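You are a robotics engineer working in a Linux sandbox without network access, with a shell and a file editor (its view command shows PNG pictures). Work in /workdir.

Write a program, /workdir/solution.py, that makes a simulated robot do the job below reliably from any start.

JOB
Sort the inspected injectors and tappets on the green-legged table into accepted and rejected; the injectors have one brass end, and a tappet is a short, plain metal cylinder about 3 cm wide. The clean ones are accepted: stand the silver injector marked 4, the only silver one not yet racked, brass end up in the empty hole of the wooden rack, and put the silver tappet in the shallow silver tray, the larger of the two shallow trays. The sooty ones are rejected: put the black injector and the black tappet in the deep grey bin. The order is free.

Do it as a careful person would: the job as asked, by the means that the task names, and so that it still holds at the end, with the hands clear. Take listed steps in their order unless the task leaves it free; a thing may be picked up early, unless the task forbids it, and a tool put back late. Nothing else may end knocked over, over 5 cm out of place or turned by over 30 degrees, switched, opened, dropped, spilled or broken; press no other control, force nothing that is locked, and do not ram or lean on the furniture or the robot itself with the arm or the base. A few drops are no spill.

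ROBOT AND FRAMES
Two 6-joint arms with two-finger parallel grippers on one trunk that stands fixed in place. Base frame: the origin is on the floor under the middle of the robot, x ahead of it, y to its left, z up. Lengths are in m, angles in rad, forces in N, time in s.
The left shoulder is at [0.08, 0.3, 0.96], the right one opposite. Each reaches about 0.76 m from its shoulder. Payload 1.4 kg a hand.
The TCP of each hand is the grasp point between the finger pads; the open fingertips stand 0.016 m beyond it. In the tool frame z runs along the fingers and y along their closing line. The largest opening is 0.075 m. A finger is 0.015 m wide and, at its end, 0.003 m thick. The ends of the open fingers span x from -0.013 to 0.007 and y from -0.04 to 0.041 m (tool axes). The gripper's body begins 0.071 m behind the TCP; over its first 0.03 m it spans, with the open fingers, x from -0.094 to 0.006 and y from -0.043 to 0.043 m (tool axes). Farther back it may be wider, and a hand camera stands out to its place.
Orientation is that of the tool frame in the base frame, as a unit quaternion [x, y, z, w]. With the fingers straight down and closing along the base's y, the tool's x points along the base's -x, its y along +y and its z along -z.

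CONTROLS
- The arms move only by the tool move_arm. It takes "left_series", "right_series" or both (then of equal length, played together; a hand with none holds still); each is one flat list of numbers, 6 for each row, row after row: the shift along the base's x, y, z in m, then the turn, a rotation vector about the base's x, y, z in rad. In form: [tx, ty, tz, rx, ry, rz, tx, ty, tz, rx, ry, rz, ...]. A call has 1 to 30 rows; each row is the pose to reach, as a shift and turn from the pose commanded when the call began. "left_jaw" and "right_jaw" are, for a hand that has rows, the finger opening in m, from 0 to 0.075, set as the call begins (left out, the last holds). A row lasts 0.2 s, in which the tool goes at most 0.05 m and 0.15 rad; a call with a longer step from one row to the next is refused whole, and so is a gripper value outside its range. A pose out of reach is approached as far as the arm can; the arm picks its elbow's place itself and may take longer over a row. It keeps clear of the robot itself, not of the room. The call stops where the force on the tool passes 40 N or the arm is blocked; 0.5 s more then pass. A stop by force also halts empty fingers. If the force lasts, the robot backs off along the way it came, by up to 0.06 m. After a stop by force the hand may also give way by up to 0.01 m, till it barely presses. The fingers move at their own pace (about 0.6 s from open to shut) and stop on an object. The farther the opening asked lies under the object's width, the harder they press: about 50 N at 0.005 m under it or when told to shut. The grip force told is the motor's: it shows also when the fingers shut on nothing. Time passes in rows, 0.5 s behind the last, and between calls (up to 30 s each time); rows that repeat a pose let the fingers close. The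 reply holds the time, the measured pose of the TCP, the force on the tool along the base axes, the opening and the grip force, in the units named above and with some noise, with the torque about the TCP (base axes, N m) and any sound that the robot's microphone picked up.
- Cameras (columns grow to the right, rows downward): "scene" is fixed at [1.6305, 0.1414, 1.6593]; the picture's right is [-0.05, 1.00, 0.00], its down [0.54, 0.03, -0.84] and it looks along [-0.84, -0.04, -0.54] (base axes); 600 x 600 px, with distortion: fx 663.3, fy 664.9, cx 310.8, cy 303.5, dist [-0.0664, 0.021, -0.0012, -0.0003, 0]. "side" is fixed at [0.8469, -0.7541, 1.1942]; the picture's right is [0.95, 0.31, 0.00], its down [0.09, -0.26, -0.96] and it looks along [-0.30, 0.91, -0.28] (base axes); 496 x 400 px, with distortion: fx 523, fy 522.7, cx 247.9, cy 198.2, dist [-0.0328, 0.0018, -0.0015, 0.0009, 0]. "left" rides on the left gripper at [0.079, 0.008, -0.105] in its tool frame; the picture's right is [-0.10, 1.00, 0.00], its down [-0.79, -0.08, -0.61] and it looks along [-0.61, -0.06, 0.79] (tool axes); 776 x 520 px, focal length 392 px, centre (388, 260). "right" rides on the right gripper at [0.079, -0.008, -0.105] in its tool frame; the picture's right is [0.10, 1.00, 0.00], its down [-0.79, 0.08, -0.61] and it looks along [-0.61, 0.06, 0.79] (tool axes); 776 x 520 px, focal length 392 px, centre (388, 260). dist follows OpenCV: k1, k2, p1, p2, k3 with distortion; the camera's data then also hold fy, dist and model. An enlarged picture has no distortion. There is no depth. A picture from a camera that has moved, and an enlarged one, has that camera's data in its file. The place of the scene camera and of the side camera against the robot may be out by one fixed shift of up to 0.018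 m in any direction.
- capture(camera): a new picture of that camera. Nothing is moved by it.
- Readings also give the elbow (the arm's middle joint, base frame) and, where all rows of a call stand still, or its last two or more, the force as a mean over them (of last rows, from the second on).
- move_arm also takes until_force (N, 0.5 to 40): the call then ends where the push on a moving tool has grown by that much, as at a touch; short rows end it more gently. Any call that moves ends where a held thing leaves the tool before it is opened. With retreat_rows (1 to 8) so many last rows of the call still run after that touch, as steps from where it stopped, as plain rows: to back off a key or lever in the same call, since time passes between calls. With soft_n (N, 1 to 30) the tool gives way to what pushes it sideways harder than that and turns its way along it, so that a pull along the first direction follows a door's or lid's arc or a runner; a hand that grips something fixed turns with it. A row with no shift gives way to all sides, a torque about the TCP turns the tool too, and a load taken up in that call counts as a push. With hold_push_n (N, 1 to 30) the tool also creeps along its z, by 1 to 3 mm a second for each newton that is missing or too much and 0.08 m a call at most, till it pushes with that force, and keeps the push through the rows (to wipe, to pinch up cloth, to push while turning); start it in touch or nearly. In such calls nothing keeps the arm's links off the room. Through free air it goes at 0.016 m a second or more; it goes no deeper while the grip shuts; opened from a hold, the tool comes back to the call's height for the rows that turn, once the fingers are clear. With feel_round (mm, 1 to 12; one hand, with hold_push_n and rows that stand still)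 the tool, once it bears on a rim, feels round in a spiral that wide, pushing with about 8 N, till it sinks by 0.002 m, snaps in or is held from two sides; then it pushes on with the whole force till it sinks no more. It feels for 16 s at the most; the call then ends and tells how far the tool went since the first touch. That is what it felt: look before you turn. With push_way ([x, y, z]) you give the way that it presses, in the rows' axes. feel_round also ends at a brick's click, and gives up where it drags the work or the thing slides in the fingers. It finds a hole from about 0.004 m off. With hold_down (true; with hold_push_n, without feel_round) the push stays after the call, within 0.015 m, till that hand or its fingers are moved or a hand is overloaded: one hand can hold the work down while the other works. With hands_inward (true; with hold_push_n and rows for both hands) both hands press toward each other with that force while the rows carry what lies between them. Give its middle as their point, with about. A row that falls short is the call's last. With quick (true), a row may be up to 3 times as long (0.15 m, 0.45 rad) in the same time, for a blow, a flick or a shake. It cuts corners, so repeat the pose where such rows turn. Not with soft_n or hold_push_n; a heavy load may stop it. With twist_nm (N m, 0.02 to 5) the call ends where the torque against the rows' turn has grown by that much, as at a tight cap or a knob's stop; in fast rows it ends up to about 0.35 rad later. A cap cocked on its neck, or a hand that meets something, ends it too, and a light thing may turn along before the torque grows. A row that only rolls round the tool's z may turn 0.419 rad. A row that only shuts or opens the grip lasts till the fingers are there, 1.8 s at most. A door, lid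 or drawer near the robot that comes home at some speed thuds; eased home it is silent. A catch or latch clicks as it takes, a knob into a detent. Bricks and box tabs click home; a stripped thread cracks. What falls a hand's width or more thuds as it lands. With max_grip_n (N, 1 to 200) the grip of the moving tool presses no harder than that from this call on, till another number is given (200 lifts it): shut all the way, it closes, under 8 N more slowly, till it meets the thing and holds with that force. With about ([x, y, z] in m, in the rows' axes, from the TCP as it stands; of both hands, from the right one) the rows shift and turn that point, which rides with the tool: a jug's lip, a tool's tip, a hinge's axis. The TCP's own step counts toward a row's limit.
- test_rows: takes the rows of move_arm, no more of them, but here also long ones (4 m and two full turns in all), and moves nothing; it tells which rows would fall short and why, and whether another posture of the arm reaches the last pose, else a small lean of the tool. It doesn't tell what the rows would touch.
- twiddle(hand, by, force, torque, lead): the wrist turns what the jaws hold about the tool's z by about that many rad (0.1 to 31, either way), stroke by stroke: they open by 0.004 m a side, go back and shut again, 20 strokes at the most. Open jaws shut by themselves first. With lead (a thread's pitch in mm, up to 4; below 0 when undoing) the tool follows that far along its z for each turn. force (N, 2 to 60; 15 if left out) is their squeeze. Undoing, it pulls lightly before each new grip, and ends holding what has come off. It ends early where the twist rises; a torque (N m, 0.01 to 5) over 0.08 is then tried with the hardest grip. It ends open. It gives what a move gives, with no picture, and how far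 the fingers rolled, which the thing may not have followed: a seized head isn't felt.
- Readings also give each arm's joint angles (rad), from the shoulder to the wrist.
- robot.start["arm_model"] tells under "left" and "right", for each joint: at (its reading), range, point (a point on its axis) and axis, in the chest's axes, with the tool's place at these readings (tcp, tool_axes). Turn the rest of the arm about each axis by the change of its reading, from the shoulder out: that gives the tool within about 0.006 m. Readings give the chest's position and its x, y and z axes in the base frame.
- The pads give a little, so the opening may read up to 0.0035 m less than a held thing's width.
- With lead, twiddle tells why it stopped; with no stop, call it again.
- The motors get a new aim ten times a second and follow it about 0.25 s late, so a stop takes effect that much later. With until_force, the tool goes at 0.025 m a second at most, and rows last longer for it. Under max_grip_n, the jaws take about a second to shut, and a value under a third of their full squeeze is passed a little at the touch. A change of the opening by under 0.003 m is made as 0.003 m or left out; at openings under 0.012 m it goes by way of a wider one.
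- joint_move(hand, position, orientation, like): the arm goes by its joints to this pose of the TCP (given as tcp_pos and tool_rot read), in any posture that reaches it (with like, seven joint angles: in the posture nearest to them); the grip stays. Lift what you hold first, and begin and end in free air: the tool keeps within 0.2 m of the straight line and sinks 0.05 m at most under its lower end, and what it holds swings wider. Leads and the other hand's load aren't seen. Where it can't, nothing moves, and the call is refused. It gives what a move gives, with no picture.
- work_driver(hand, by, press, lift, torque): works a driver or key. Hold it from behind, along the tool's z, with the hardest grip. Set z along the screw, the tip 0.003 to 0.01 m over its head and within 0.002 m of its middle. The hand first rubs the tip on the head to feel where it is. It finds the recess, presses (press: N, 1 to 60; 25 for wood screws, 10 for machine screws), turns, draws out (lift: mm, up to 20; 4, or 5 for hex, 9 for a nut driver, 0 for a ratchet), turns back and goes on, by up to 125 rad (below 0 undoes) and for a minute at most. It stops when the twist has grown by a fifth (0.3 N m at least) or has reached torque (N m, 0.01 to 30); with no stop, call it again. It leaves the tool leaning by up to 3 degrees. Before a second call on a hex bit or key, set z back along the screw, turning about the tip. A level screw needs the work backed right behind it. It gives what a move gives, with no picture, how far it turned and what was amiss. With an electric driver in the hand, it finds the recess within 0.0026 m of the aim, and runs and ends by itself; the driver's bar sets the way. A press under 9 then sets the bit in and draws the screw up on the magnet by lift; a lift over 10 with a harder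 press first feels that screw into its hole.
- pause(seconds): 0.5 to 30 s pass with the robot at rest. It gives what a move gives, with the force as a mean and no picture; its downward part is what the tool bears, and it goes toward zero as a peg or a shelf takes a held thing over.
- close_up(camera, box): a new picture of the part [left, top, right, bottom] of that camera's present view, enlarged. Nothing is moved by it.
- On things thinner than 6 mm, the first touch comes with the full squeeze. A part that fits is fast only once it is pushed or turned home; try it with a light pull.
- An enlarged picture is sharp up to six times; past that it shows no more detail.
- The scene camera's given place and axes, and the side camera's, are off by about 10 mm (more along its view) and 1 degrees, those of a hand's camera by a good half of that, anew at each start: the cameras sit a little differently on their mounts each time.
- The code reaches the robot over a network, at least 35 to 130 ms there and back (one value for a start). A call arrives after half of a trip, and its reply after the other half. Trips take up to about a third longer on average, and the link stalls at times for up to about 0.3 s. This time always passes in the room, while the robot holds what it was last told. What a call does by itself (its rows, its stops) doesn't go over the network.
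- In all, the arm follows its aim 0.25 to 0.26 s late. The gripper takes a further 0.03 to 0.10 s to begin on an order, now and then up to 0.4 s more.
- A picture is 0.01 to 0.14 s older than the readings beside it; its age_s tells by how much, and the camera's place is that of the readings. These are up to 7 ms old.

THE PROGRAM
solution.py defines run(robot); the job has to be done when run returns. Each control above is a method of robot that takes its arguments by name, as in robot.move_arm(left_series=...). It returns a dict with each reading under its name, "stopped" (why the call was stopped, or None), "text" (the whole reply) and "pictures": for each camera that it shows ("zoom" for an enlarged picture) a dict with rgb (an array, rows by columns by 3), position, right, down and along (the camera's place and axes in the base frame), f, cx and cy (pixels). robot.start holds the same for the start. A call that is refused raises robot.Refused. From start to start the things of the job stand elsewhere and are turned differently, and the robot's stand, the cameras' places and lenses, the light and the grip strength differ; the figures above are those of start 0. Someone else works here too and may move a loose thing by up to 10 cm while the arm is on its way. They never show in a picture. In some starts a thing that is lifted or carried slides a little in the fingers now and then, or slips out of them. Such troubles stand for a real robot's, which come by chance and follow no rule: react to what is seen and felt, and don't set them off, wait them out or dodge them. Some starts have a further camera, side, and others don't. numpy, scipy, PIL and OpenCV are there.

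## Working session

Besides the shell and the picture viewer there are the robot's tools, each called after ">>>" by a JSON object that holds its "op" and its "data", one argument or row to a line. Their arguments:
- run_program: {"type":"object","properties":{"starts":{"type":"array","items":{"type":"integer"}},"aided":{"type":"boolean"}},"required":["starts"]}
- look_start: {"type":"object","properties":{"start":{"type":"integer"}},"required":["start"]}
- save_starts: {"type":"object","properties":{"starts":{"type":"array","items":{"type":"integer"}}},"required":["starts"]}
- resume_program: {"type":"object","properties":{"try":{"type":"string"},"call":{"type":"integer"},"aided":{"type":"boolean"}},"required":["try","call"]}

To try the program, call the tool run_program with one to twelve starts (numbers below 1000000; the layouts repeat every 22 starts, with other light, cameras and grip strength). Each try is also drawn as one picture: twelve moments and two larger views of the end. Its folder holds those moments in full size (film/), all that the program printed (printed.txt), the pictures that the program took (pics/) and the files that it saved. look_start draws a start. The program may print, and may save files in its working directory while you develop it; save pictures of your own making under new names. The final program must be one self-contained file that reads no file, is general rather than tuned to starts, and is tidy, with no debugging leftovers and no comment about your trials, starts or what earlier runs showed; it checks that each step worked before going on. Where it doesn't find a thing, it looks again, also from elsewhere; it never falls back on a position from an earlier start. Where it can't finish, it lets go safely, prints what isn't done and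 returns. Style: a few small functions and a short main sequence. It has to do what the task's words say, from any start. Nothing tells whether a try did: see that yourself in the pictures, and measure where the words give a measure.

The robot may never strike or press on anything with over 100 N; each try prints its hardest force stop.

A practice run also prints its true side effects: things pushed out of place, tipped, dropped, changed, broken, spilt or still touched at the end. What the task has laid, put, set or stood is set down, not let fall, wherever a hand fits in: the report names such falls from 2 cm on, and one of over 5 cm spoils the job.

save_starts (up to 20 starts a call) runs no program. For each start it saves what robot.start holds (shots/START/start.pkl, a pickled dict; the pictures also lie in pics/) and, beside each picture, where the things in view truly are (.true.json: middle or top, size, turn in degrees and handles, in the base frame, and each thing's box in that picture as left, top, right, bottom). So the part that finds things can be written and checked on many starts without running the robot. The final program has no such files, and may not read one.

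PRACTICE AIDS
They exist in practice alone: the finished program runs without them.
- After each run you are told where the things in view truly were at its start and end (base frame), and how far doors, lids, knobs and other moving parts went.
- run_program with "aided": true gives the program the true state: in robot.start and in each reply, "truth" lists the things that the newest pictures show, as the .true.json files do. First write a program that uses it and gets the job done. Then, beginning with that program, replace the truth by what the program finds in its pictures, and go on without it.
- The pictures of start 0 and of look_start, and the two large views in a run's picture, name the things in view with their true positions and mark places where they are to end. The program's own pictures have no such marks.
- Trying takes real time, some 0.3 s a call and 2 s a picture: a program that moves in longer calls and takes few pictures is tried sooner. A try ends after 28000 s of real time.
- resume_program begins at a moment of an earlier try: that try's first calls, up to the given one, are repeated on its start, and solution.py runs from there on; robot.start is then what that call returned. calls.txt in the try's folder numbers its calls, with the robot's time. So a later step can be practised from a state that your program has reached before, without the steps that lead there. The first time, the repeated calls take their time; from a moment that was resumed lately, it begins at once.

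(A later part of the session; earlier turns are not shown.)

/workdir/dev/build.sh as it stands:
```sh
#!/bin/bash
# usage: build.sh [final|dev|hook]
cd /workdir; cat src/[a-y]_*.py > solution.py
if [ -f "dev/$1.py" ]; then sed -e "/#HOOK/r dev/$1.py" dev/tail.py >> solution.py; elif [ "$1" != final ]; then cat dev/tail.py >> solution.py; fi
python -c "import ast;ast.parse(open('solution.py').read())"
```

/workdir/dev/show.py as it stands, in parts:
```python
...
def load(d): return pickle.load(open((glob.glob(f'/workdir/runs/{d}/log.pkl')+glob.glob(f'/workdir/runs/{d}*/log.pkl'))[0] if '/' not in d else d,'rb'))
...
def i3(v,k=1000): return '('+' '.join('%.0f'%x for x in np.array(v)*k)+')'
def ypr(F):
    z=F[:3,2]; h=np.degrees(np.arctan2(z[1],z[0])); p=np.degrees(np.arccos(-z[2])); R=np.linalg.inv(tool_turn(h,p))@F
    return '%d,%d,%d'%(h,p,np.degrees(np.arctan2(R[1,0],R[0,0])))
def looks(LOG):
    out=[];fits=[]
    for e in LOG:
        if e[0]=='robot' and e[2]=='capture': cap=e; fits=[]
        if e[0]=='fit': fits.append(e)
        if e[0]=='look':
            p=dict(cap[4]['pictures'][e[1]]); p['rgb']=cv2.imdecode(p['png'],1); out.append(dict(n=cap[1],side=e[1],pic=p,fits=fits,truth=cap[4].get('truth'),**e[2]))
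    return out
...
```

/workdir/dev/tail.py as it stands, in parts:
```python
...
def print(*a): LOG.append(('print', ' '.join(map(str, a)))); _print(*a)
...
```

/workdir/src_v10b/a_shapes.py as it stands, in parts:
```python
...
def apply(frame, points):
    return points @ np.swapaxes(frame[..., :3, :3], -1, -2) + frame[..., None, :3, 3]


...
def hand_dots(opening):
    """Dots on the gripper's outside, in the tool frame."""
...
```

```bash
cd /workdir/dev && python - <<'EOF'
from show import *
for l in looks(load('030_start323')):
    if 'bin' in l['poses']: print(l['n'],l['side'][0],'tool',i3(l['poses'][l['side']][:3,3]),'bin',i3(l['poses']['bin'][:2,3]),'MISS' if 'bin' in l['missing'] else '')
EOF
```

```text
3 r tool (451 -162 1104) bin (708 -186) 
6 l tool (453 165 1110) bin (712 -199) 
8 r tool (456 -161 1110) bin (709 -203) 
10 l tool (458 159 1111) bin (710 -201) 
12 r tool (399 -210 1091) bin (710 -201) 
15 r tool (461 -105 982) bin (709 -202) 
17 r tool (496 -84 944) bin (707 -202) 
19 r tool (520 -72 929) bin (704 -204) 
21 r tool (537 -64 918) bin (704 -204) 
26 r tool (575 -63 950) bin (704 -204) 
29 r tool (684 -69 1002) bin (705 -204) 
31 r tool (684 -71 982) bin (705 -203) 
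34 r tool (684 -69 954) bin (705 -203) 
39 r tool (685 -73 956) bin (705 -202) 
52 r tool (627 -105 983) bin (705 -203) MISS
55 r tool (459 -158 1116) bin (645 -229) 
58 r tool (468 -207 967) bin (645 -229) 
60 r tool (494 -188 910) bin (645 -229) 
62 r tool (505 -173 885) bin (646 -228) 
64 r tool (517 -162 869) bin (645 -229) 
69 r tool (517 -164 899) bin (645 -228) 
72 r tool (638 -264 968) bin (645 -229) 
74 r tool (638 -278 916) bin (645 -229) 
80 r tool (601 -288 970) bin (644 -229) 
83 r tool (499 -402 965) bin (645 -229) 
85 r tool (525 -392 911) bin (645 -229) 
87 r tool (541 -381 886) bin (644 -229) 
89 r tool (555 -374 868) bin (644 -229) 
93 r tool (574 -374 899) bin (644 -229) 
97 r tool (639 -205 950) bin (645 -229) 
99 r tool (641 -207 920) bin (645 -229) 
104 r tool (588 -207 962) bin (645 -229) 
109 l tool (533 101 958) bin (645 -229) 
111 l tool (566 84 904) bin (645 -229) 
113 l tool (587 75 883) bin (646 -229) 
115 l tool (601 69 869) bin (646 -229) 
119 l tool (602 69 900) bin (646 -229) 
121 l tool (635 310 952) bin (645 -228) 
123 l tool (636 314 912) bin (645 -228) 
128 l tool (599 307 946) bin (645 -228) 
```

View /workdir/runs/030_start323/film.png

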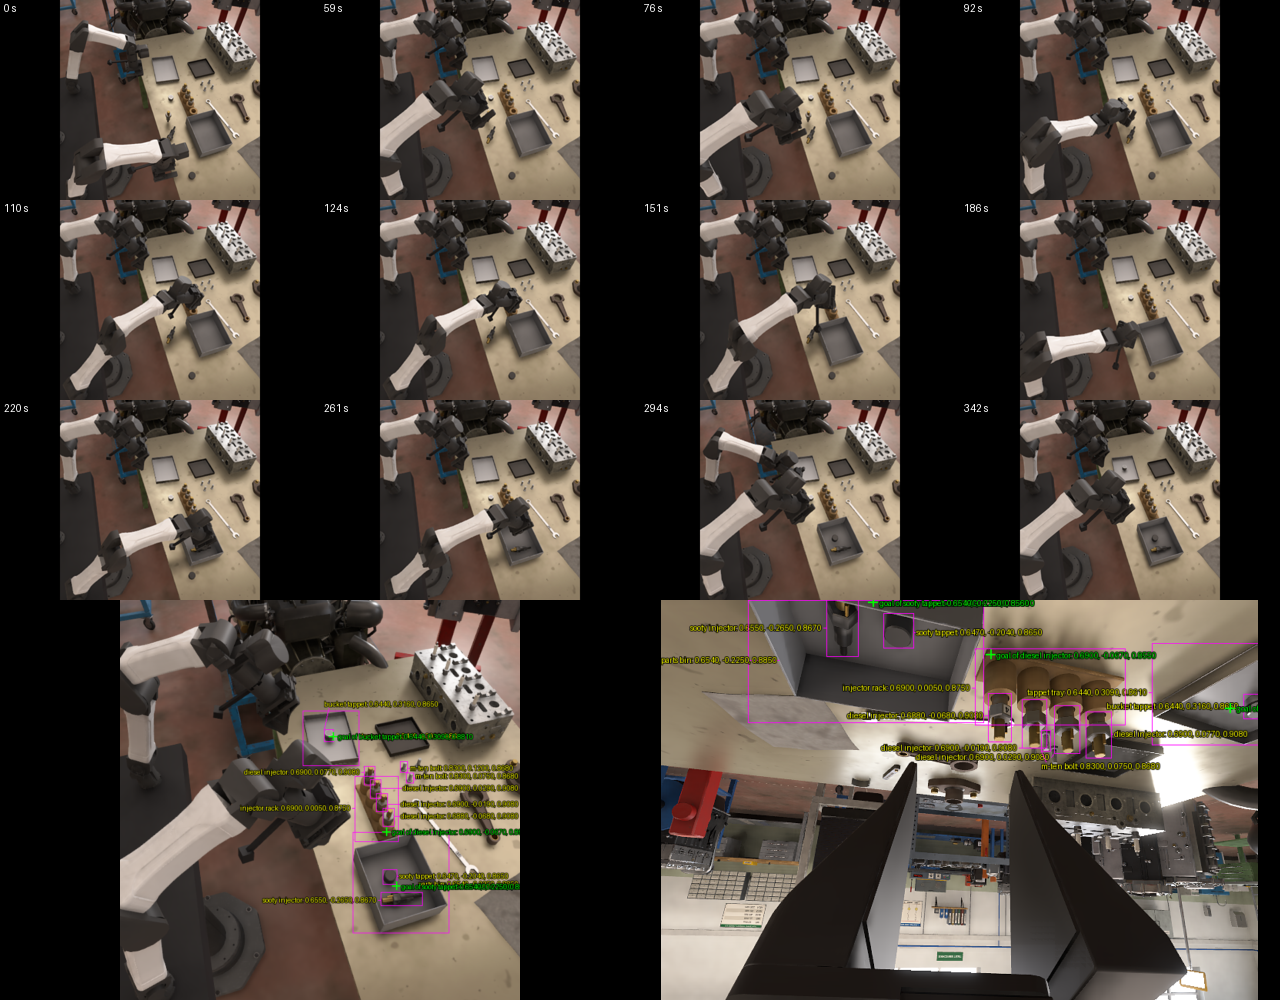

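```bash
cd /workdir/dev && ls ../runs/028_start323 ../runs/029_start323 && python - <<'EOF'
from show import *
for r in ('029_start323','030_start323'):
    LOG=load(r); L=looks(LOG); prev=None
    for l in L:
        if 'bin' in l['poses']:
            p=l['poses']['bin'][:2,3]
            if prev is None or np.linalg.norm(p-prev)>0.02: print(r,l['n'],i3(p))
            prev=p
LOG=load('030_start323'); n=0
for e in LOG:
    if e[0]=='robot': n=e[1]
    if e[0]=='go' and 38<=n<=54:
        P=apply(e[3],hand_dots(0.04)); over=(abs(P[:,0]-0.685)<0.115)&(abs(P[:,1]+0.2125)<0.115)
        print(n,i3(e[3][:3,3]),ypr(e[3]),'lowest hand point over the bin area',(P[over,2].min()*1000).round() if over.any() else None)
EOF
```

```text
../runs/028_start323:
calls.txt
film
film.png
pics
printed.txt
solution.py

../runs/029_start323:
calls.txt
film
film.png
log.pkl
pics
printed.txt
solution.py
029_start323 3 (710 -184)
030_start323 3 (708 -186)
030_start323 55 (645 -229)
38 (684 -71 954) 5,61,0 lowest hand point over the bin area 953.0
40 (684 -69 953) 6,61,0 lowest hand point over the bin area 955.0
41 (682 -71 929) 6,61,0 lowest hand point over the bin area 928.0
42 (683 -71 926) 6,61,0 lowest hand point over the bin area 922.0
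44 (690 -68 998) 6,65,1 lowest hand point over the bin area 975.0
45 (681 -69 975) 6,61,0 lowest hand point over the bin area 977.0
46 (683 -70 1009) 7,63,0 lowest hand point over the bin area 1007.0
47 (680 -69 995) 7,62,1 lowest hand point over the bin area 997.0
48 (630 -105 1012) 26,47,-31 lowest hand point over the bin area 999.0
49 (628 -104 1001) 26,46,-31 lowest hand point over the bin area 993.0
50 (629 -107 980) 26,44,-32 lowest hand point over the bin area 967.0
51 (627 -105 983) 26,44,-31 lowest hand point over the bin area 975.0
53 (627 -106 1035) 25,49,-32 lowest hand point over the bin area 1026.0
54 (461 -161 1113) 7,35,0 lowest hand point over the bin area None
```

```bash
cd /workdir/dev && python show.py 030_start323 v 29 53; sed -n 40,46p ../runs/030_start323/calls.txt | cut -c1-260
```

```text
29 r (684 -69 1002) d(-1 0 -1) 0.1 ra50/314 bi60/294 hold(1.6 -0.0 -1.7) a-118.2 m64,64,52/467 
30    go (684 -70 983) 6,61,0 err (0.1 -0.2 -0.5) F (5 2 0) w26.3
31 r (684 -71 982) d(1 -1 -1) 0.1 ra58/484 bi73/357 hold(1.6 -0.0 -1.7) a-118.2 m67,67,57/465 
32    go (684 -70 958) 6,61,0 err (-0.2 -1.1 -5.9) F (13 5 1) w26.3
33    go (684 -70 958) 6,61,0 err (-0.5 0.4 -3.1) F (-1 -0 -4) w26.3
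34 r (684 -69 954) d(1 0 -1) 0.4 ra58/857 bi66/487 hold(1.6 -0.0 -1.7) a-118.2 m72,73,61/444 
35    go (683 -70 953) 6,61,0 err (0.8 1.1 6.2) F (8 2 -2) w26.3
36    go (683 -70 953) 6,61,0 err (-0.2 -1.7 -0.5) F (13 6 0) w26.3
37    go (683 -70 953) 6,61,0 err (-1.5 0.7 -1.1) F (-7 -4 -2) w26.3
38    go (683 -70 953) 6,61,0 err (0.3 -0.9 0.7) F (-12 -6 -4) w26.3
39 r (685 -73 956) d(1 -2 2) 0.1 ra61/778 bi68/473 hold(1.6 -0.0 -1.7) a-118.3 m72,72,62/440 
40    go (683 -70 950) 6,61,0 err (0.3 0.9 2.8) F (1 -0 0) w26.3
41    go (683 -70 933) 6,61,0 err (-0.8 -0.5 -4.4) F (0 -1 0) w26.3
42    go (682 -71 925) 6,61,0 err (0.2 -0.6 0.3) F (6 3 1) w26.3
43   jaw 0.04 -> 0.0403 0.1 
44    go (684 -70 977) 6,62,0 err (6.5 1.8 20.3) F (-2 -1 -2) w40.3
45    go (684 -70 977) 6,62,0 err (-2.1 1.3 -2.0) F (-12 -5 -2) w40.3
46    go (681 -69 1000) 7,62,0 err (1.8 -1.5 8.7) F (-6 -3 -4) w40.3
47    go (681 -69 1000) 7,62,0 err (-1.4 0.1 -4.7) F (-7 -4 -2) w40.3
48    go (628 -106 1000) 26,45,-31 err (1.9 0.5 12.4) F (8 4 4) w40.3
49    go (628 -106 1000) 26,45,-31 err (0.6 1.4 1.3) F (2 1 3) w40.3
50    go (628 -106 988) 26,44,-31 err (1.4 -1.0 -8.6) F (-11 -4 -4) w40.3
51    go (628 -106 988) 26,44,-31 err (-0.7 1.2 -5.3) F (0 -0 -3) w40.3
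52 r (627 -105 983) d(1 -0 -0) 0.5 ra60/501 bi21/481 tr70/394 SI66/231 ST70/184 MISS bi
53    go (627 -105 1030) 25,49,-32 err (-0.5 -0.8 5.4) F (7 2 2) w40.3
40 124.2 s move_arm
41 125.6 s move_arm
42 126.6 s move_arm
43 128.4 s move_arm
44 130.2 s move_arm
45 131.7 s move_arm
46 133.7 s move_arm
```

```bash
cd /workdir && dev/build.sh final && cp solution.py dev/final_031.py && rm -rf src_v11 && cp -r src src_v11 && md5sum solution.py && grep -c "DEV LOGGING\|pickle\|open(" solution.py; python -m pyflakes solution.py 2>&1 | head
```

```text
bed1d71ca600e1f9825c743f71e89549  solution.py
0
python3.13: No module named pyflakes
```

>>> {"op": "run_program", "data": {
  "starts": [350,351,352,353,354,355,356,357,358,359,360]
}}

```text
start 350: the program ran to its end; ended at 372 s after 136 calls; force stops 0; side effects: none; picture: runs/031_start350/film.png
truly, at the start (base frame, m): diesel injector middle [0.51, -0.106, 0.902], turned -46.0 degrees; injector rack fourth hole top [0.69, -0.017, 0.855], turned -90.0 degrees; bucket tappet middle [0.626, 0.127, 0.862], turned 83.0 degrees; tappet tray middle [0.695, 0.34, 0.861], turned -84.0 degrees; sooty injector middle [0.58, -0.176, 0.864], turned -106.0 degrees; parts bin middle [0.715, -0.15, 0.885], turned -180.0 degrees; sooty tappet middle [0.566, -0.336, 0.862], turned 62.0 degrees; diesel injector middle [0.69, 0.127, 0.908], turned 180.0 degrees; diesel injector middle [0.69, 0.079, 0.908], turned -180.0 degrees; injector rack middle [0.69, 0.055, 0.875], turned -90.0 degrees; diesel injector middle [0.69, 0.031, 0.908], turned -180.0 degrees
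truly, at the end (base frame, m): diesel injector middle [0.689, -0.016, 0.908], turned -51.0 degrees; injector rack fourth hole top [0.69, -0.017, 0.855], turned -90.0 degrees; bucket tappet middle [0.69, 0.337, 0.865], turned 98.0 degrees; tappet tray middle [0.695, 0.34, 0.861], turned -84.0 degrees; sooty injector middle [0.722, -0.166, 0.867], turned -167.0 degrees; parts bin middle [0.715, -0.15, 0.885], turned -180.0 degrees; sooty tappet middle [0.717, -0.113, 0.865], turned 69.0 degrees; diesel injector middle [0.69, 0.127, 0.908], turned 180.0 degrees; diesel injector middle [0.69, 0.079, 0.908], turned 180.0 degrees; diesel injector middle [0.69, 0.031, 0.908], turned 180.0 degrees; injector rack middle [0.69, 0.055, 0.875], turned -90.0 degrees; m-ten bolt middle [0.83, 0.17, 0.868], turned -90.0 degrees; m-ten bolt middle [0.83, 0.125, 0.868], turned -90.0 degrees
the black injector is not where it was
the silver injector is in the rack
the black injector is in the bin
the black tappet is in the bin
the silver tappet is in the tray

start 351: the program ran to its end; ended at 400 s after 147 calls; force stops 0; side effects: none; picture: runs/031_start351/film.png
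truly, at the start (base frame, m): diesel injector middle [0.546, -0.073, 0.902], turned 5.0 degrees; injector rack fourth hole top [0.69, -0.067, 0.855], turned -90.0 degrees; bucket tappet middle [0.564, 0.243, 0.862], turned -121.0 degrees; tappet tray middle [0.72, 0.23, 0.861], turned -90.0 degrees; sooty injector middle [0.585, -0.207, 0.864], turned -63.0 degrees; parts bin middle [0.715, -0.2, 0.885], turned -180.0 degrees; sooty tappet middle [0.659, -0.401, 0.862], turned -16.0 degrees; diesel injector middle [0.69, 0.077, 0.908], turned 180.0 degrees; diesel injector middle [0.69, 0.029, 0.908], turned -180.0 degrees; diesel injector middle [0.69, -0.019, 0.908], turned -180.0 degrees; injector rack middle [0.69, 0.005, 0.875], turned -90.0 degrees
truly, at the end (base frame, m): diesel injector middle [0.69, -0.067, 0.908], turned -7.0 degrees; injector rack fourth hole top [0.69, -0.067, 0.855], turned -90.0 degrees; bucket tappet middle [0.697, 0.227, 0.865], turned -127.0 degrees; tappet tray middle [0.72, 0.23, 0.861], turned -90.0 degrees; sooty injector middle [0.713, -0.241, 0.867], turned 17.0 degrees; parts bin middle [0.71, -0.253, 0.885], turned 179.0 degrees; sooty tappet middle [0.707, -0.29, 0.865], turned -60.0 degrees; diesel injector middle [0.69, 0.077, 0.908], turned 180.0 degrees; diesel injector middle [0.69, -0.019, 0.908], turned 180.0 degrees; diesel injector middle [0.69, 0.029, 0.908], turned 180.0 degrees; injector rack middle [0.69, 0.005, 0.875], turned -90.0 degrees; m-ten bolt middle [0.83, 0.12, 0.868], turned -90.0 degrees
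the silver injector is in the rack
the black injector is in the bin
the black tappet is in the bin
the silver tappet is in the tray

start 352: the program ran to its end; ended at 434 s after 151 calls; force stops 0; side effects: none; picture: runs/031_start352/film.png
truly, at the start (base frame, m): diesel injector middle [0.53, -0.097, 0.902], turned -2.0 degrees; injector rack fourth hole top [0.69, -0.017, 0.855], turned -90.0 degrees; bucket tappet middle [0.616, 0.189, 0.862], turned -135.0 degrees; tappet tray middle [0.654, 0.36, 0.861], turned -141.0 degrees; sooty injector middle [0.527, -0.181, 0.864], turned 61.0 degrees; parts bin middle [0.715, -0.15, 0.885], turned -180.0 degrees; sooty tappet middle [0.633, -0.292, 0.862], turned -170.0 degrees; diesel injector middle [0.69, 0.127, 0.908], turned 180.0 degrees; diesel injector middle [0.69, 0.079, 0.908], turned -180.0 degrees; injector rack middle [0.69, 0.055, 0.875], turned -90.0 degrees; diesel injector middle [0.69, 0.031, 0.908], turned -180.0 degrees
truly, at the end (base frame, m): diesel injector middle [0.689, -0.018, 0.908], turned -25.0 degrees; injector rack fourth hole top [0.69, -0.017, 0.855], turned -90.0 degrees; bucket tappet middle [0.643, 0.368, 0.865], turned -78.0 degrees; tappet tray middle [0.654, 0.36, 0.861], turned -141.0 degrees; sooty injector middle [0.726, -0.186, 0.865], turned -6.0 degrees; parts bin middle [0.715, -0.15, 0.885], turned -180.0 degrees; sooty tappet middle [0.724, -0.116, 0.865], turned 155.0 degrees; diesel injector middle [0.69, 0.127, 0.908], turned 180.0 degrees; diesel injector middle [0.69, 0.079, 0.908], turned -180.0 degrees; diesel injector middle [0.69, 0.031, 0.908], turned -180.0 degrees; injector rack middle [0.69, 0.055, 0.875], turned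 -90.0 degrees; m-ten bolt middle [0.83, 0.17, 0.868], turned -90.0 degrees; m-ten bolt middle [0.83, 0.125, 0.868], turned -90.0 degrees
the black injector slipped out of the fingers
the silver injector is in the rack
the black injector is in the bin
the black tappet is in the bin
the silver tappet is in the tray

start 353: the program ran to its end; ended at 374 s after 131 calls; force stops 0; side effects: none; picture: runs/031_start353/film.png
truly, at the start (base frame, m): diesel injector middle [0.603, -0.101, 0.902], turned -109.0 degrees; injector rack fourth hole top [0.69, -0.067, 0.855], turned -90.0 degrees; bucket tappet middle [0.557, 0.199, 0.862], turned -14.0 degrees; tappet tray middle [0.72, 0.23, 0.861], turned -90.0 degrees; sooty injector middle [0.538, -0.171, 0.864], turned 153.0 degrees; parts bin middle [0.715, -0.2, 0.885], turned -180.0 degrees; sooty tappet middle [0.544, -0.34, 0.862], turned -18.0 degrees; diesel injector middle [0.69, 0.077, 0.908], turned 180.0 degrees; diesel injector middle [0.69, 0.029, 0.908], turned -180.0 degrees; diesel injector middle [0.69, -0.019, 0.908], turned -180.0 degrees; injector rack middle [0.69, 0.005, 0.875], turned -90.0 degrees
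truly, at the end (base frame, m): diesel injector middle [0.688, -0.068, 0.908], turned -111.0 degrees; injector rack fourth hole top [0.69, -0.067, 0.855], turned -90.0 degrees; bucket tappet middle [0.703, 0.243, 0.865], turned -9.0 degrees; tappet tray middle [0.72, 0.23, 0.861], turned -90.0 degrees; sooty injector middle [0.724, -0.232, 0.867], turned 177.0 degrees; parts bin middle [0.715, -0.2, 0.885], turned 180.0 degrees; sooty tappet middle [0.726, -0.166, 0.865], turned -1.0 degrees; diesel injector middle [0.69, 0.077, 0.908], turned 180.0 degrees; diesel injector middle [0.69, 0.029, 0.908], turned 180.0 degrees; diesel injector middle [0.69, -0.019, 0.908], turned 180.0 degrees; injector rack middle [0.69, 0.005, 0.875], turned -90.0 degrees
the silver injector is in the rack
the black injector is in the bin
the black tappet is in the bin
the silver tappet is in the tray

start 354: the program ran to its end; ended at 384 s after 132 calls; force stops 0; side effects: none; picture: runs/031_start354/film.png
truly, at the start (base frame, m): diesel injector middle [0.59, -0.035, 0.902], turned -163.0 degrees; injector rack fourth hole top [0.69, -0.017, 0.855], turned -90.0 degrees; bucket tappet middle [0.583, 0.128, 0.862], turned -11.0 degrees; tappet tray middle [0.66, 0.367, 0.861], turned -151.0 degrees; sooty injector middle [0.544, -0.268, 0.864], turned 8.0 degrees; parts bin middle [0.715, -0.15, 0.885], turned -180.0 degrees; sooty tappet middle [0.597, -0.339, 0.862], turned 86.0 degrees; diesel injector middle [0.69, 0.127, 0.908], turned 180.0 degrees; diesel injector middle [0.69, 0.079, 0.908], turned -180.0 degrees; injector rack middle [0.69, 0.055, 0.875], turned -90.0 degrees; diesel injector middle [0.69, 0.031, 0.908], turned -180.0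 degrees
truly, at the end (base frame, m): diesel injector middle [0.69, -0.018, 0.909], turned -176.0 degrees; injector rack fourth hole top [0.69, -0.017, 0.855], turned -90.0 degrees; bucket tappet middle [0.659, 0.375, 0.865], turned 11.0 degrees; tappet tray middle [0.66, 0.367, 0.861], turned -151.0 degrees; sooty injector middle [0.706, -0.157, 0.867], turned 4.0 degrees; parts bin middle [0.715, -0.15, 0.885], turned -180.0 degrees; sooty tappet middle [0.717, -0.109, 0.865], turned 110.0 degrees; diesel injector middle [0.69, 0.127, 0.908], turned 180.0 degrees; diesel injector middle [0.69, 0.079, 0.908], turned 180.0 degrees; diesel injector middle [0.69, 0.031, 0.908], turned 180.0 degrees; injector rack middle [0.69, 0.055, 0.875], turned -90.0 degrees; m-ten bolt middle [0.83, 0.17, 0.868], turned -90.0 degrees; m-ten bolt middle [0.83, 0.125, 0.868], turned -90.0 degrees; spanner middle [0.84, -0.082, 0.853], turned -78.0 degrees
the silver injector is in the rack
the black injector is in the bin
the black tappet is in the bin
the silver tappet is in the tray

start 355: the program ran to its end; ended at 419 s after 143 calls; force stops 0; side effects: none; picture: runs/031_start355/film.png
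truly, at the start (base frame, m): diesel injector middle [0.529, -0.038, 0.902], turned -41.0 degrees; injector rack fourth hole top [0.69, -0.017, 0.855], turned -90.0 degrees; bucket tappet middle [0.573, 0.27, 0.862], turned -140.0 degrees; tappet tray middle [0.72, 0.28, 0.861], turned -90.0 degrees; sooty injector middle [0.531, -0.142, 0.864], turned -126.0 degrees; parts bin middle [0.689, -0.19, 0.885], turned 172.0 degrees; sooty tappet middle [0.522, -0.342, 0.862], turned -114.0 degrees; diesel injector middle [0.69, 0.127, 0.908], turned 180.0 degrees; diesel injector middle [0.69, 0.079, 0.908], turned -180.0 degrees; injector rack middle [0.69, 0.055, 0.875], turned -90.0 degrees; diesel injector middle [0.69, 0.031, 0.908], turned -180.0 degrees
truly, at the end (base frame, m): diesel injector middle [0.689, -0.017, 0.908], turned -48.0 degrees; injector rack fourth hole top [0.69, -0.017, 0.855], turned -90.0 degrees; bucket tappet middle [0.697, 0.286, 0.865], turned -133.0 degrees; tappet tray middle [0.72, 0.28, 0.861], turned -90.0 degrees; sooty injector middle [0.663, -0.256, 0.867], turned -167.0 degrees; parts bin middle [0.663, -0.276, 0.885], turned 172.0 degrees; sooty tappet middle [0.667, -0.32, 0.865], turned -131.0 degrees; diesel injector middle [0.69, 0.127, 0.908], turned 180.0 degrees; diesel injector middle [0.69, 0.079, 0.908], turned 180.0 degrees; diesel injector middle [0.69, 0.031, 0.908], turned 180.0 degrees; injector rack middle [0.69, 0.055, 0.875], turned -90.0 degrees
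the silver injector has slid in the fingers
the silver injector has slid in the fingers
the silver injector is in the rack
the black injector is in the bin
the black tappet is in the bin
the silver tappet is in the tray

start 356: the program ran to its end; ended at 373 s after 138 calls; force stops 0; side effects: none; picture: runs/031_start356/film.png
truly, at the start (base frame, m): diesel injector middle [0.594, -0.093, 0.902], turned -2.0 degrees; injector rack fourth hole top [0.69, -0.017, 0.855], turned -90.0 degrees; bucket tappet middle [0.647, 0.204, 0.862], turned -99.0 degrees; tappet tray middle [0.672, 0.324, 0.861], turned 8.0 degrees; sooty injector middle [0.521, -0.113, 0.864], turned 78.0 degrees; parts bin middle [0.715, -0.15, 0.885], turned -180.0 degrees; sooty tappet middle [0.596, -0.337, 0.862], turned -5.0 degrees; diesel injector middle [0.69, 0.127, 0.908], turned 180.0 degrees; diesel injector middle [0.69, 0.079, 0.908], turned -180.0 degrees; injector rack middle [0.69, 0.055, 0.875], turned -90.0 degrees; diesel injector middle [0.69, 0.031, 0.908], turned -180.0 degrees
truly, at the end (base frame, m): diesel injector middle [0.69, -0.017, 0.908], turned 7.0 degrees; injector rack fourth hole top [0.69, -0.017, 0.855], turned -90.0 degrees; bucket tappet middle [0.66, 0.325, 0.865], turned -22.0 degrees; tappet tray middle [0.672, 0.324, 0.861], turned 8.0 degrees; sooty injector middle [0.708, -0.144, 0.867], turned 17.0 degrees; parts bin middle [0.715, -0.15, 0.885], turned -180.0 degrees; sooty tappet middle [0.714, -0.196, 0.865], turned -9.0 degrees; diesel injector middle [0.69, 0.127, 0.908], turned 180.0 degrees; diesel injector middle [0.69, 0.079, 0.908], turned -180.0 degrees; diesel injector middle [0.69, 0.031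, 0.908], turned -180.0 degrees; injector rack middle [0.69, 0.055, 0.875], turned -90.0 degrees; m-ten bolt middle [0.83, 0.17, 0.868], turned -90.0 degrees; m-ten bolt middle [0.83, 0.125, 0.868], turned -90.0 degrees
the silver injector is in the rack
the black injector is in the bin
the black tappet is in the bin
the silver tappet is in the tray

start 357: the program ran to its end; ended at 388 s after 137 calls; force stops 0; side effects: none; picture: runs/031_start357/film.png
truly, at the start (base frame, m): diesel injector middle [0.562, -0.137, 0.902], turned 62.0 degrees; injector rack fourth hole top [0.69, -0.067, 0.855], turned -90.0 degrees; bucket tappet middle [0.58, 0.115, 0.862], turned 15.0 degrees; tappet tray middle [0.681, 0.332, 0.861], turned -65.0 degrees; sooty injector middle [0.524, -0.211, 0.864], turned 174.0 degrees; parts bin middle [0.715, -0.2, 0.885], turned -180.0 degrees; sooty tappet middle [0.627, -0.394, 0.862], turned -108.0 degrees; diesel injector middle [0.69, 0.077, 0.908], turned 180.0 degrees; diesel injector middle [0.69, 0.029, 0.908], turned -180.0 degrees; diesel injector middle [0.69, -0.019, 0.908], turned -180.0 degrees; injector rack middle [0.69, 0.005, 0.875], turned -90.0 degrees
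truly, at the end (base frame, m): diesel injector middle [0.69, -0.068, 0.908], turned 68.0 degrees; injector rack fourth hole top [0.69, -0.067, 0.855], turned -90.0 degrees; bucket tappet middle [0.686, 0.327, 0.865], turned 33.0 degrees; tappet tray middle [0.681, 0.332, 0.861], turned -66.0 degrees; sooty injector middle [0.677, -0.228, 0.867], turned -175.0 degrees; parts bin middle [0.666, -0.226, 0.885], turned -180.0 degrees; sooty tappet middle [0.671, -0.174, 0.865], turned -77.0 degrees; diesel injector middle [0.69, 0.077, 0.908], turned 180.0 degrees; diesel injector middle [0.69, -0.019, 0.908], turned -180.0 degrees; diesel injector middle [0.69, 0.029, 0.908], turned -180.0 degrees; injector rack middle [0.69, 0.005, 0.875], turned -90.0 degrees
the bin is not where it was
the silver injector is in the rack
the black injector is in the bin
the black tappet is in the bin
the silver tappet is in the tray

start 358: the program ran to its end; ended at 346 s after 123 calls; force stops 0; side effects: none; picture: runs/031_start358/film.png
truly, at the start (base frame, m): diesel injector middle [0.599, 0.009, 0.902], turned 46.0 degrees; injector rack fourth hole top [0.69, 0.033, 0.855], turned -90.0 degrees; bucket tappet middle [0.626, 0.221, 0.862], turned 90.0 degrees; tappet tray middle [0.706, 0.451, 0.861], turned 84.0 degrees; sooty injector middle [0.576, -0.233, 0.864], turned -5.0 degrees; parts bin middle [0.715, -0.1, 0.885], turned -180.0 degrees; sooty tappet middle [0.661, -0.277, 0.862], turned 90.0 degrees; diesel injector middle [0.69, 0.177, 0.908], turned 180.0 degrees; diesel injector middle [0.69, 0.129, 0.908], turned -180.0 degrees; injector rack middle [0.69, 0.105, 0.875], turned -90.0 degrees; diesel injector middle [0.69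, 0.081, 0.908], turned -180.0 degrees; m-ten bolt middle [0.83, 0.22, 0.868], turned -90.0 degrees; m-ten bolt middle [0.83, 0.175, 0.868], turned -90.0 degrees
truly, at the end (base frame, m): diesel injector middle [0.689, 0.033, 0.908], turned 58.0 degrees; injector rack fourth hole top [0.69, 0.033, 0.855], turned -90.0 degrees; bucket tappet middle [0.696, 0.45, 0.865], turned 121.0 degrees; tappet tray middle [0.706, 0.451, 0.861], turned 84.0 degrees; sooty injector middle [0.698, -0.096, 0.867], turned -17.0 degrees; parts bin middle [0.715, -0.1, 0.885], turned 180.0 degrees; sooty tappet middle [0.674, -0.151, 0.865], turned 60.0 degrees; diesel injector middle [0.69, 0.177, 0.908], turned 180.0 degrees; diesel injector middle [0.69, 0.129, 0.908], turned 180.0 degrees; diesel injector middle [0.69, 0.081, 0.908], turned 180.0 degrees; injector rack middle [0.69, 0.105, 0.875], turned -90.0 degrees; m-ten bolt middle [0.83, 0.175, 0.868], turned -90.0 degrees; m-ten bolt middle [0.83, 0.22, 0.868], turned -90.0 degrees
the silver injector is in the rack
the black injector is in the bin
the black tappet is in the bin
the silver tappet is in the tray

start 359: the program ran to its end; ended at 423 s after 133 calls; force stops 0; side effects: none; picture: runs/031_start359/film.png
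truly, at the start (base frame, m): diesel injector middle [0.504, -0.067, 0.902], turned 67.0 degrees; injector rack fourth hole top [0.69, -0.017, 0.855], turned -90.0 degrees; bucket tappet middle [0.508, 0.268, 0.862], turned 15.0 degrees; tappet tray middle [0.693, 0.324, 0.861], turned -97.0 degrees; sooty injector middle [0.518, -0.17, 0.864], turned -52.0 degrees; parts bin middle [0.715, -0.15, 0.885], turned -180.0 degrees; sooty tappet middle [0.576, -0.263, 0.862], turned -158.0 degrees; diesel injector middle [0.69, 0.127, 0.908], turned 180.0 degrees; diesel injector middle [0.69, 0.079, 0.908], turned -180.0 degrees; injector rack middle [0.69, 0.055, 0.875], turned -90.0 degrees; diesel injector middle [0.69, 0.031, 0.908], turned -180.0 degrees
truly, at the end (base frame, m): diesel injector middle [0.689, -0.017, 0.908], turned 37.0 degrees; injector rack fourth hole top [0.69, -0.017, 0.855], turned -90.0 degrees; bucket tappet middle [0.693, 0.325, 0.865], turned 26.0 degrees; tappet tray middle [0.693, 0.324, 0.861], turned -97.0 degrees; sooty injector middle [0.704, -0.17, 0.867], turned 1.0 degrees; parts bin middle [0.715, -0.15, 0.885], turned 180.0 degrees; sooty tappet middle [0.726, -0.11, 0.865], turned -153.0 degrees; diesel injector middle [0.69, 0.127, 0.908], turned 180.0 degrees; diesel injector middle [0.69, 0.079, 0.908], turned 180.0 degrees; diesel injector middle [0.69, 0.031, 0.908], turned 180.0 degrees; injector rack middle [0.69, 0.055, 0.875], turned -90.0 degrees; m-ten bolt middle [0.83, 0.17, 0.868], turned -90.0 degrees; m-ten bolt middle [0.83, 0.125, 0.868], turned -90.0 degrees
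the silver injector is in the rack
the black injector is in the bin
the black tappet is in the bin
the silver tappet is in the tray

start 360: the program ran to its end; ended at 373 s after 135 calls; force stops 0; side effects: none; picture: runs/031_start360/film.png
truly, at the start (base frame, m): diesel injector middle [0.575, -0.03, 0.902], turned 12.0 degrees; injector rack fourth hole top [0.69, -0.017, 0.855], turned -90.0 degrees; bucket tappet middle [0.555, 0.28, 0.862], turned -32.0 degrees; tappet tray middle [0.72, 0.28, 0.861], turned -90.0 degrees; sooty injector middle [0.517, -0.101, 0.864], turned 91.0 degrees; parts bin middle [0.715, -0.15, 0.885], turned -180.0 degrees; sooty tappet middle [0.494, -0.358, 0.862], turned 1.0 degrees; diesel injector middle [0.69, 0.127, 0.908], turned 180.0 degrees; diesel injector middle [0.69, 0.079, 0.908], turned -180.0 degrees; injector rack middle [0.69, 0.055, 0.875], turned -90.0 degrees; diesel injector middle [0.69, 0.031, 0.908], turned -180.0 degrees
truly, at the end (base frame, m): diesel injector middle [0.688, -0.018, 0.909], turned 9.0 degrees; injector rack fourth hole top [0.69, -0.017, 0.855], turned -90.0 degrees; bucket tappet middle [0.705, 0.269, 0.865], turned -31.0 degrees; tappet tray middle [0.72, 0.28, 0.861], turned -90.0 degrees; sooty injector middle [0.711, -0.16, 0.866], turned 8.0 degrees; parts bin middle [0.715, -0.15, 0.885], turned -180.0 degrees; sooty tappet middle [0.715, -0.106, 0.865], turned 26.0 degrees; diesel injector middle [0.69, 0.127, 0.908], turned 180.0 degrees; diesel injector middle [0.69, 0.079, 0.908], turned 180.0 degrees; diesel injector middle [0.69, 0.031, 0.908], turned 180.0 degrees; injector rack middle [0.69, 0.055, 0.875], turned -90.0 degrees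; m-ten bolt middle [0.83, 0.125, 0.868], turned -90.0 degrees; m-ten bolt middle [0.83, 0.17, 0.868], turned -90.0 degrees
the silver injector is in the rack
the black injector is in the bin
the black tappet is in the bin
the silver tappet is in the tray
```

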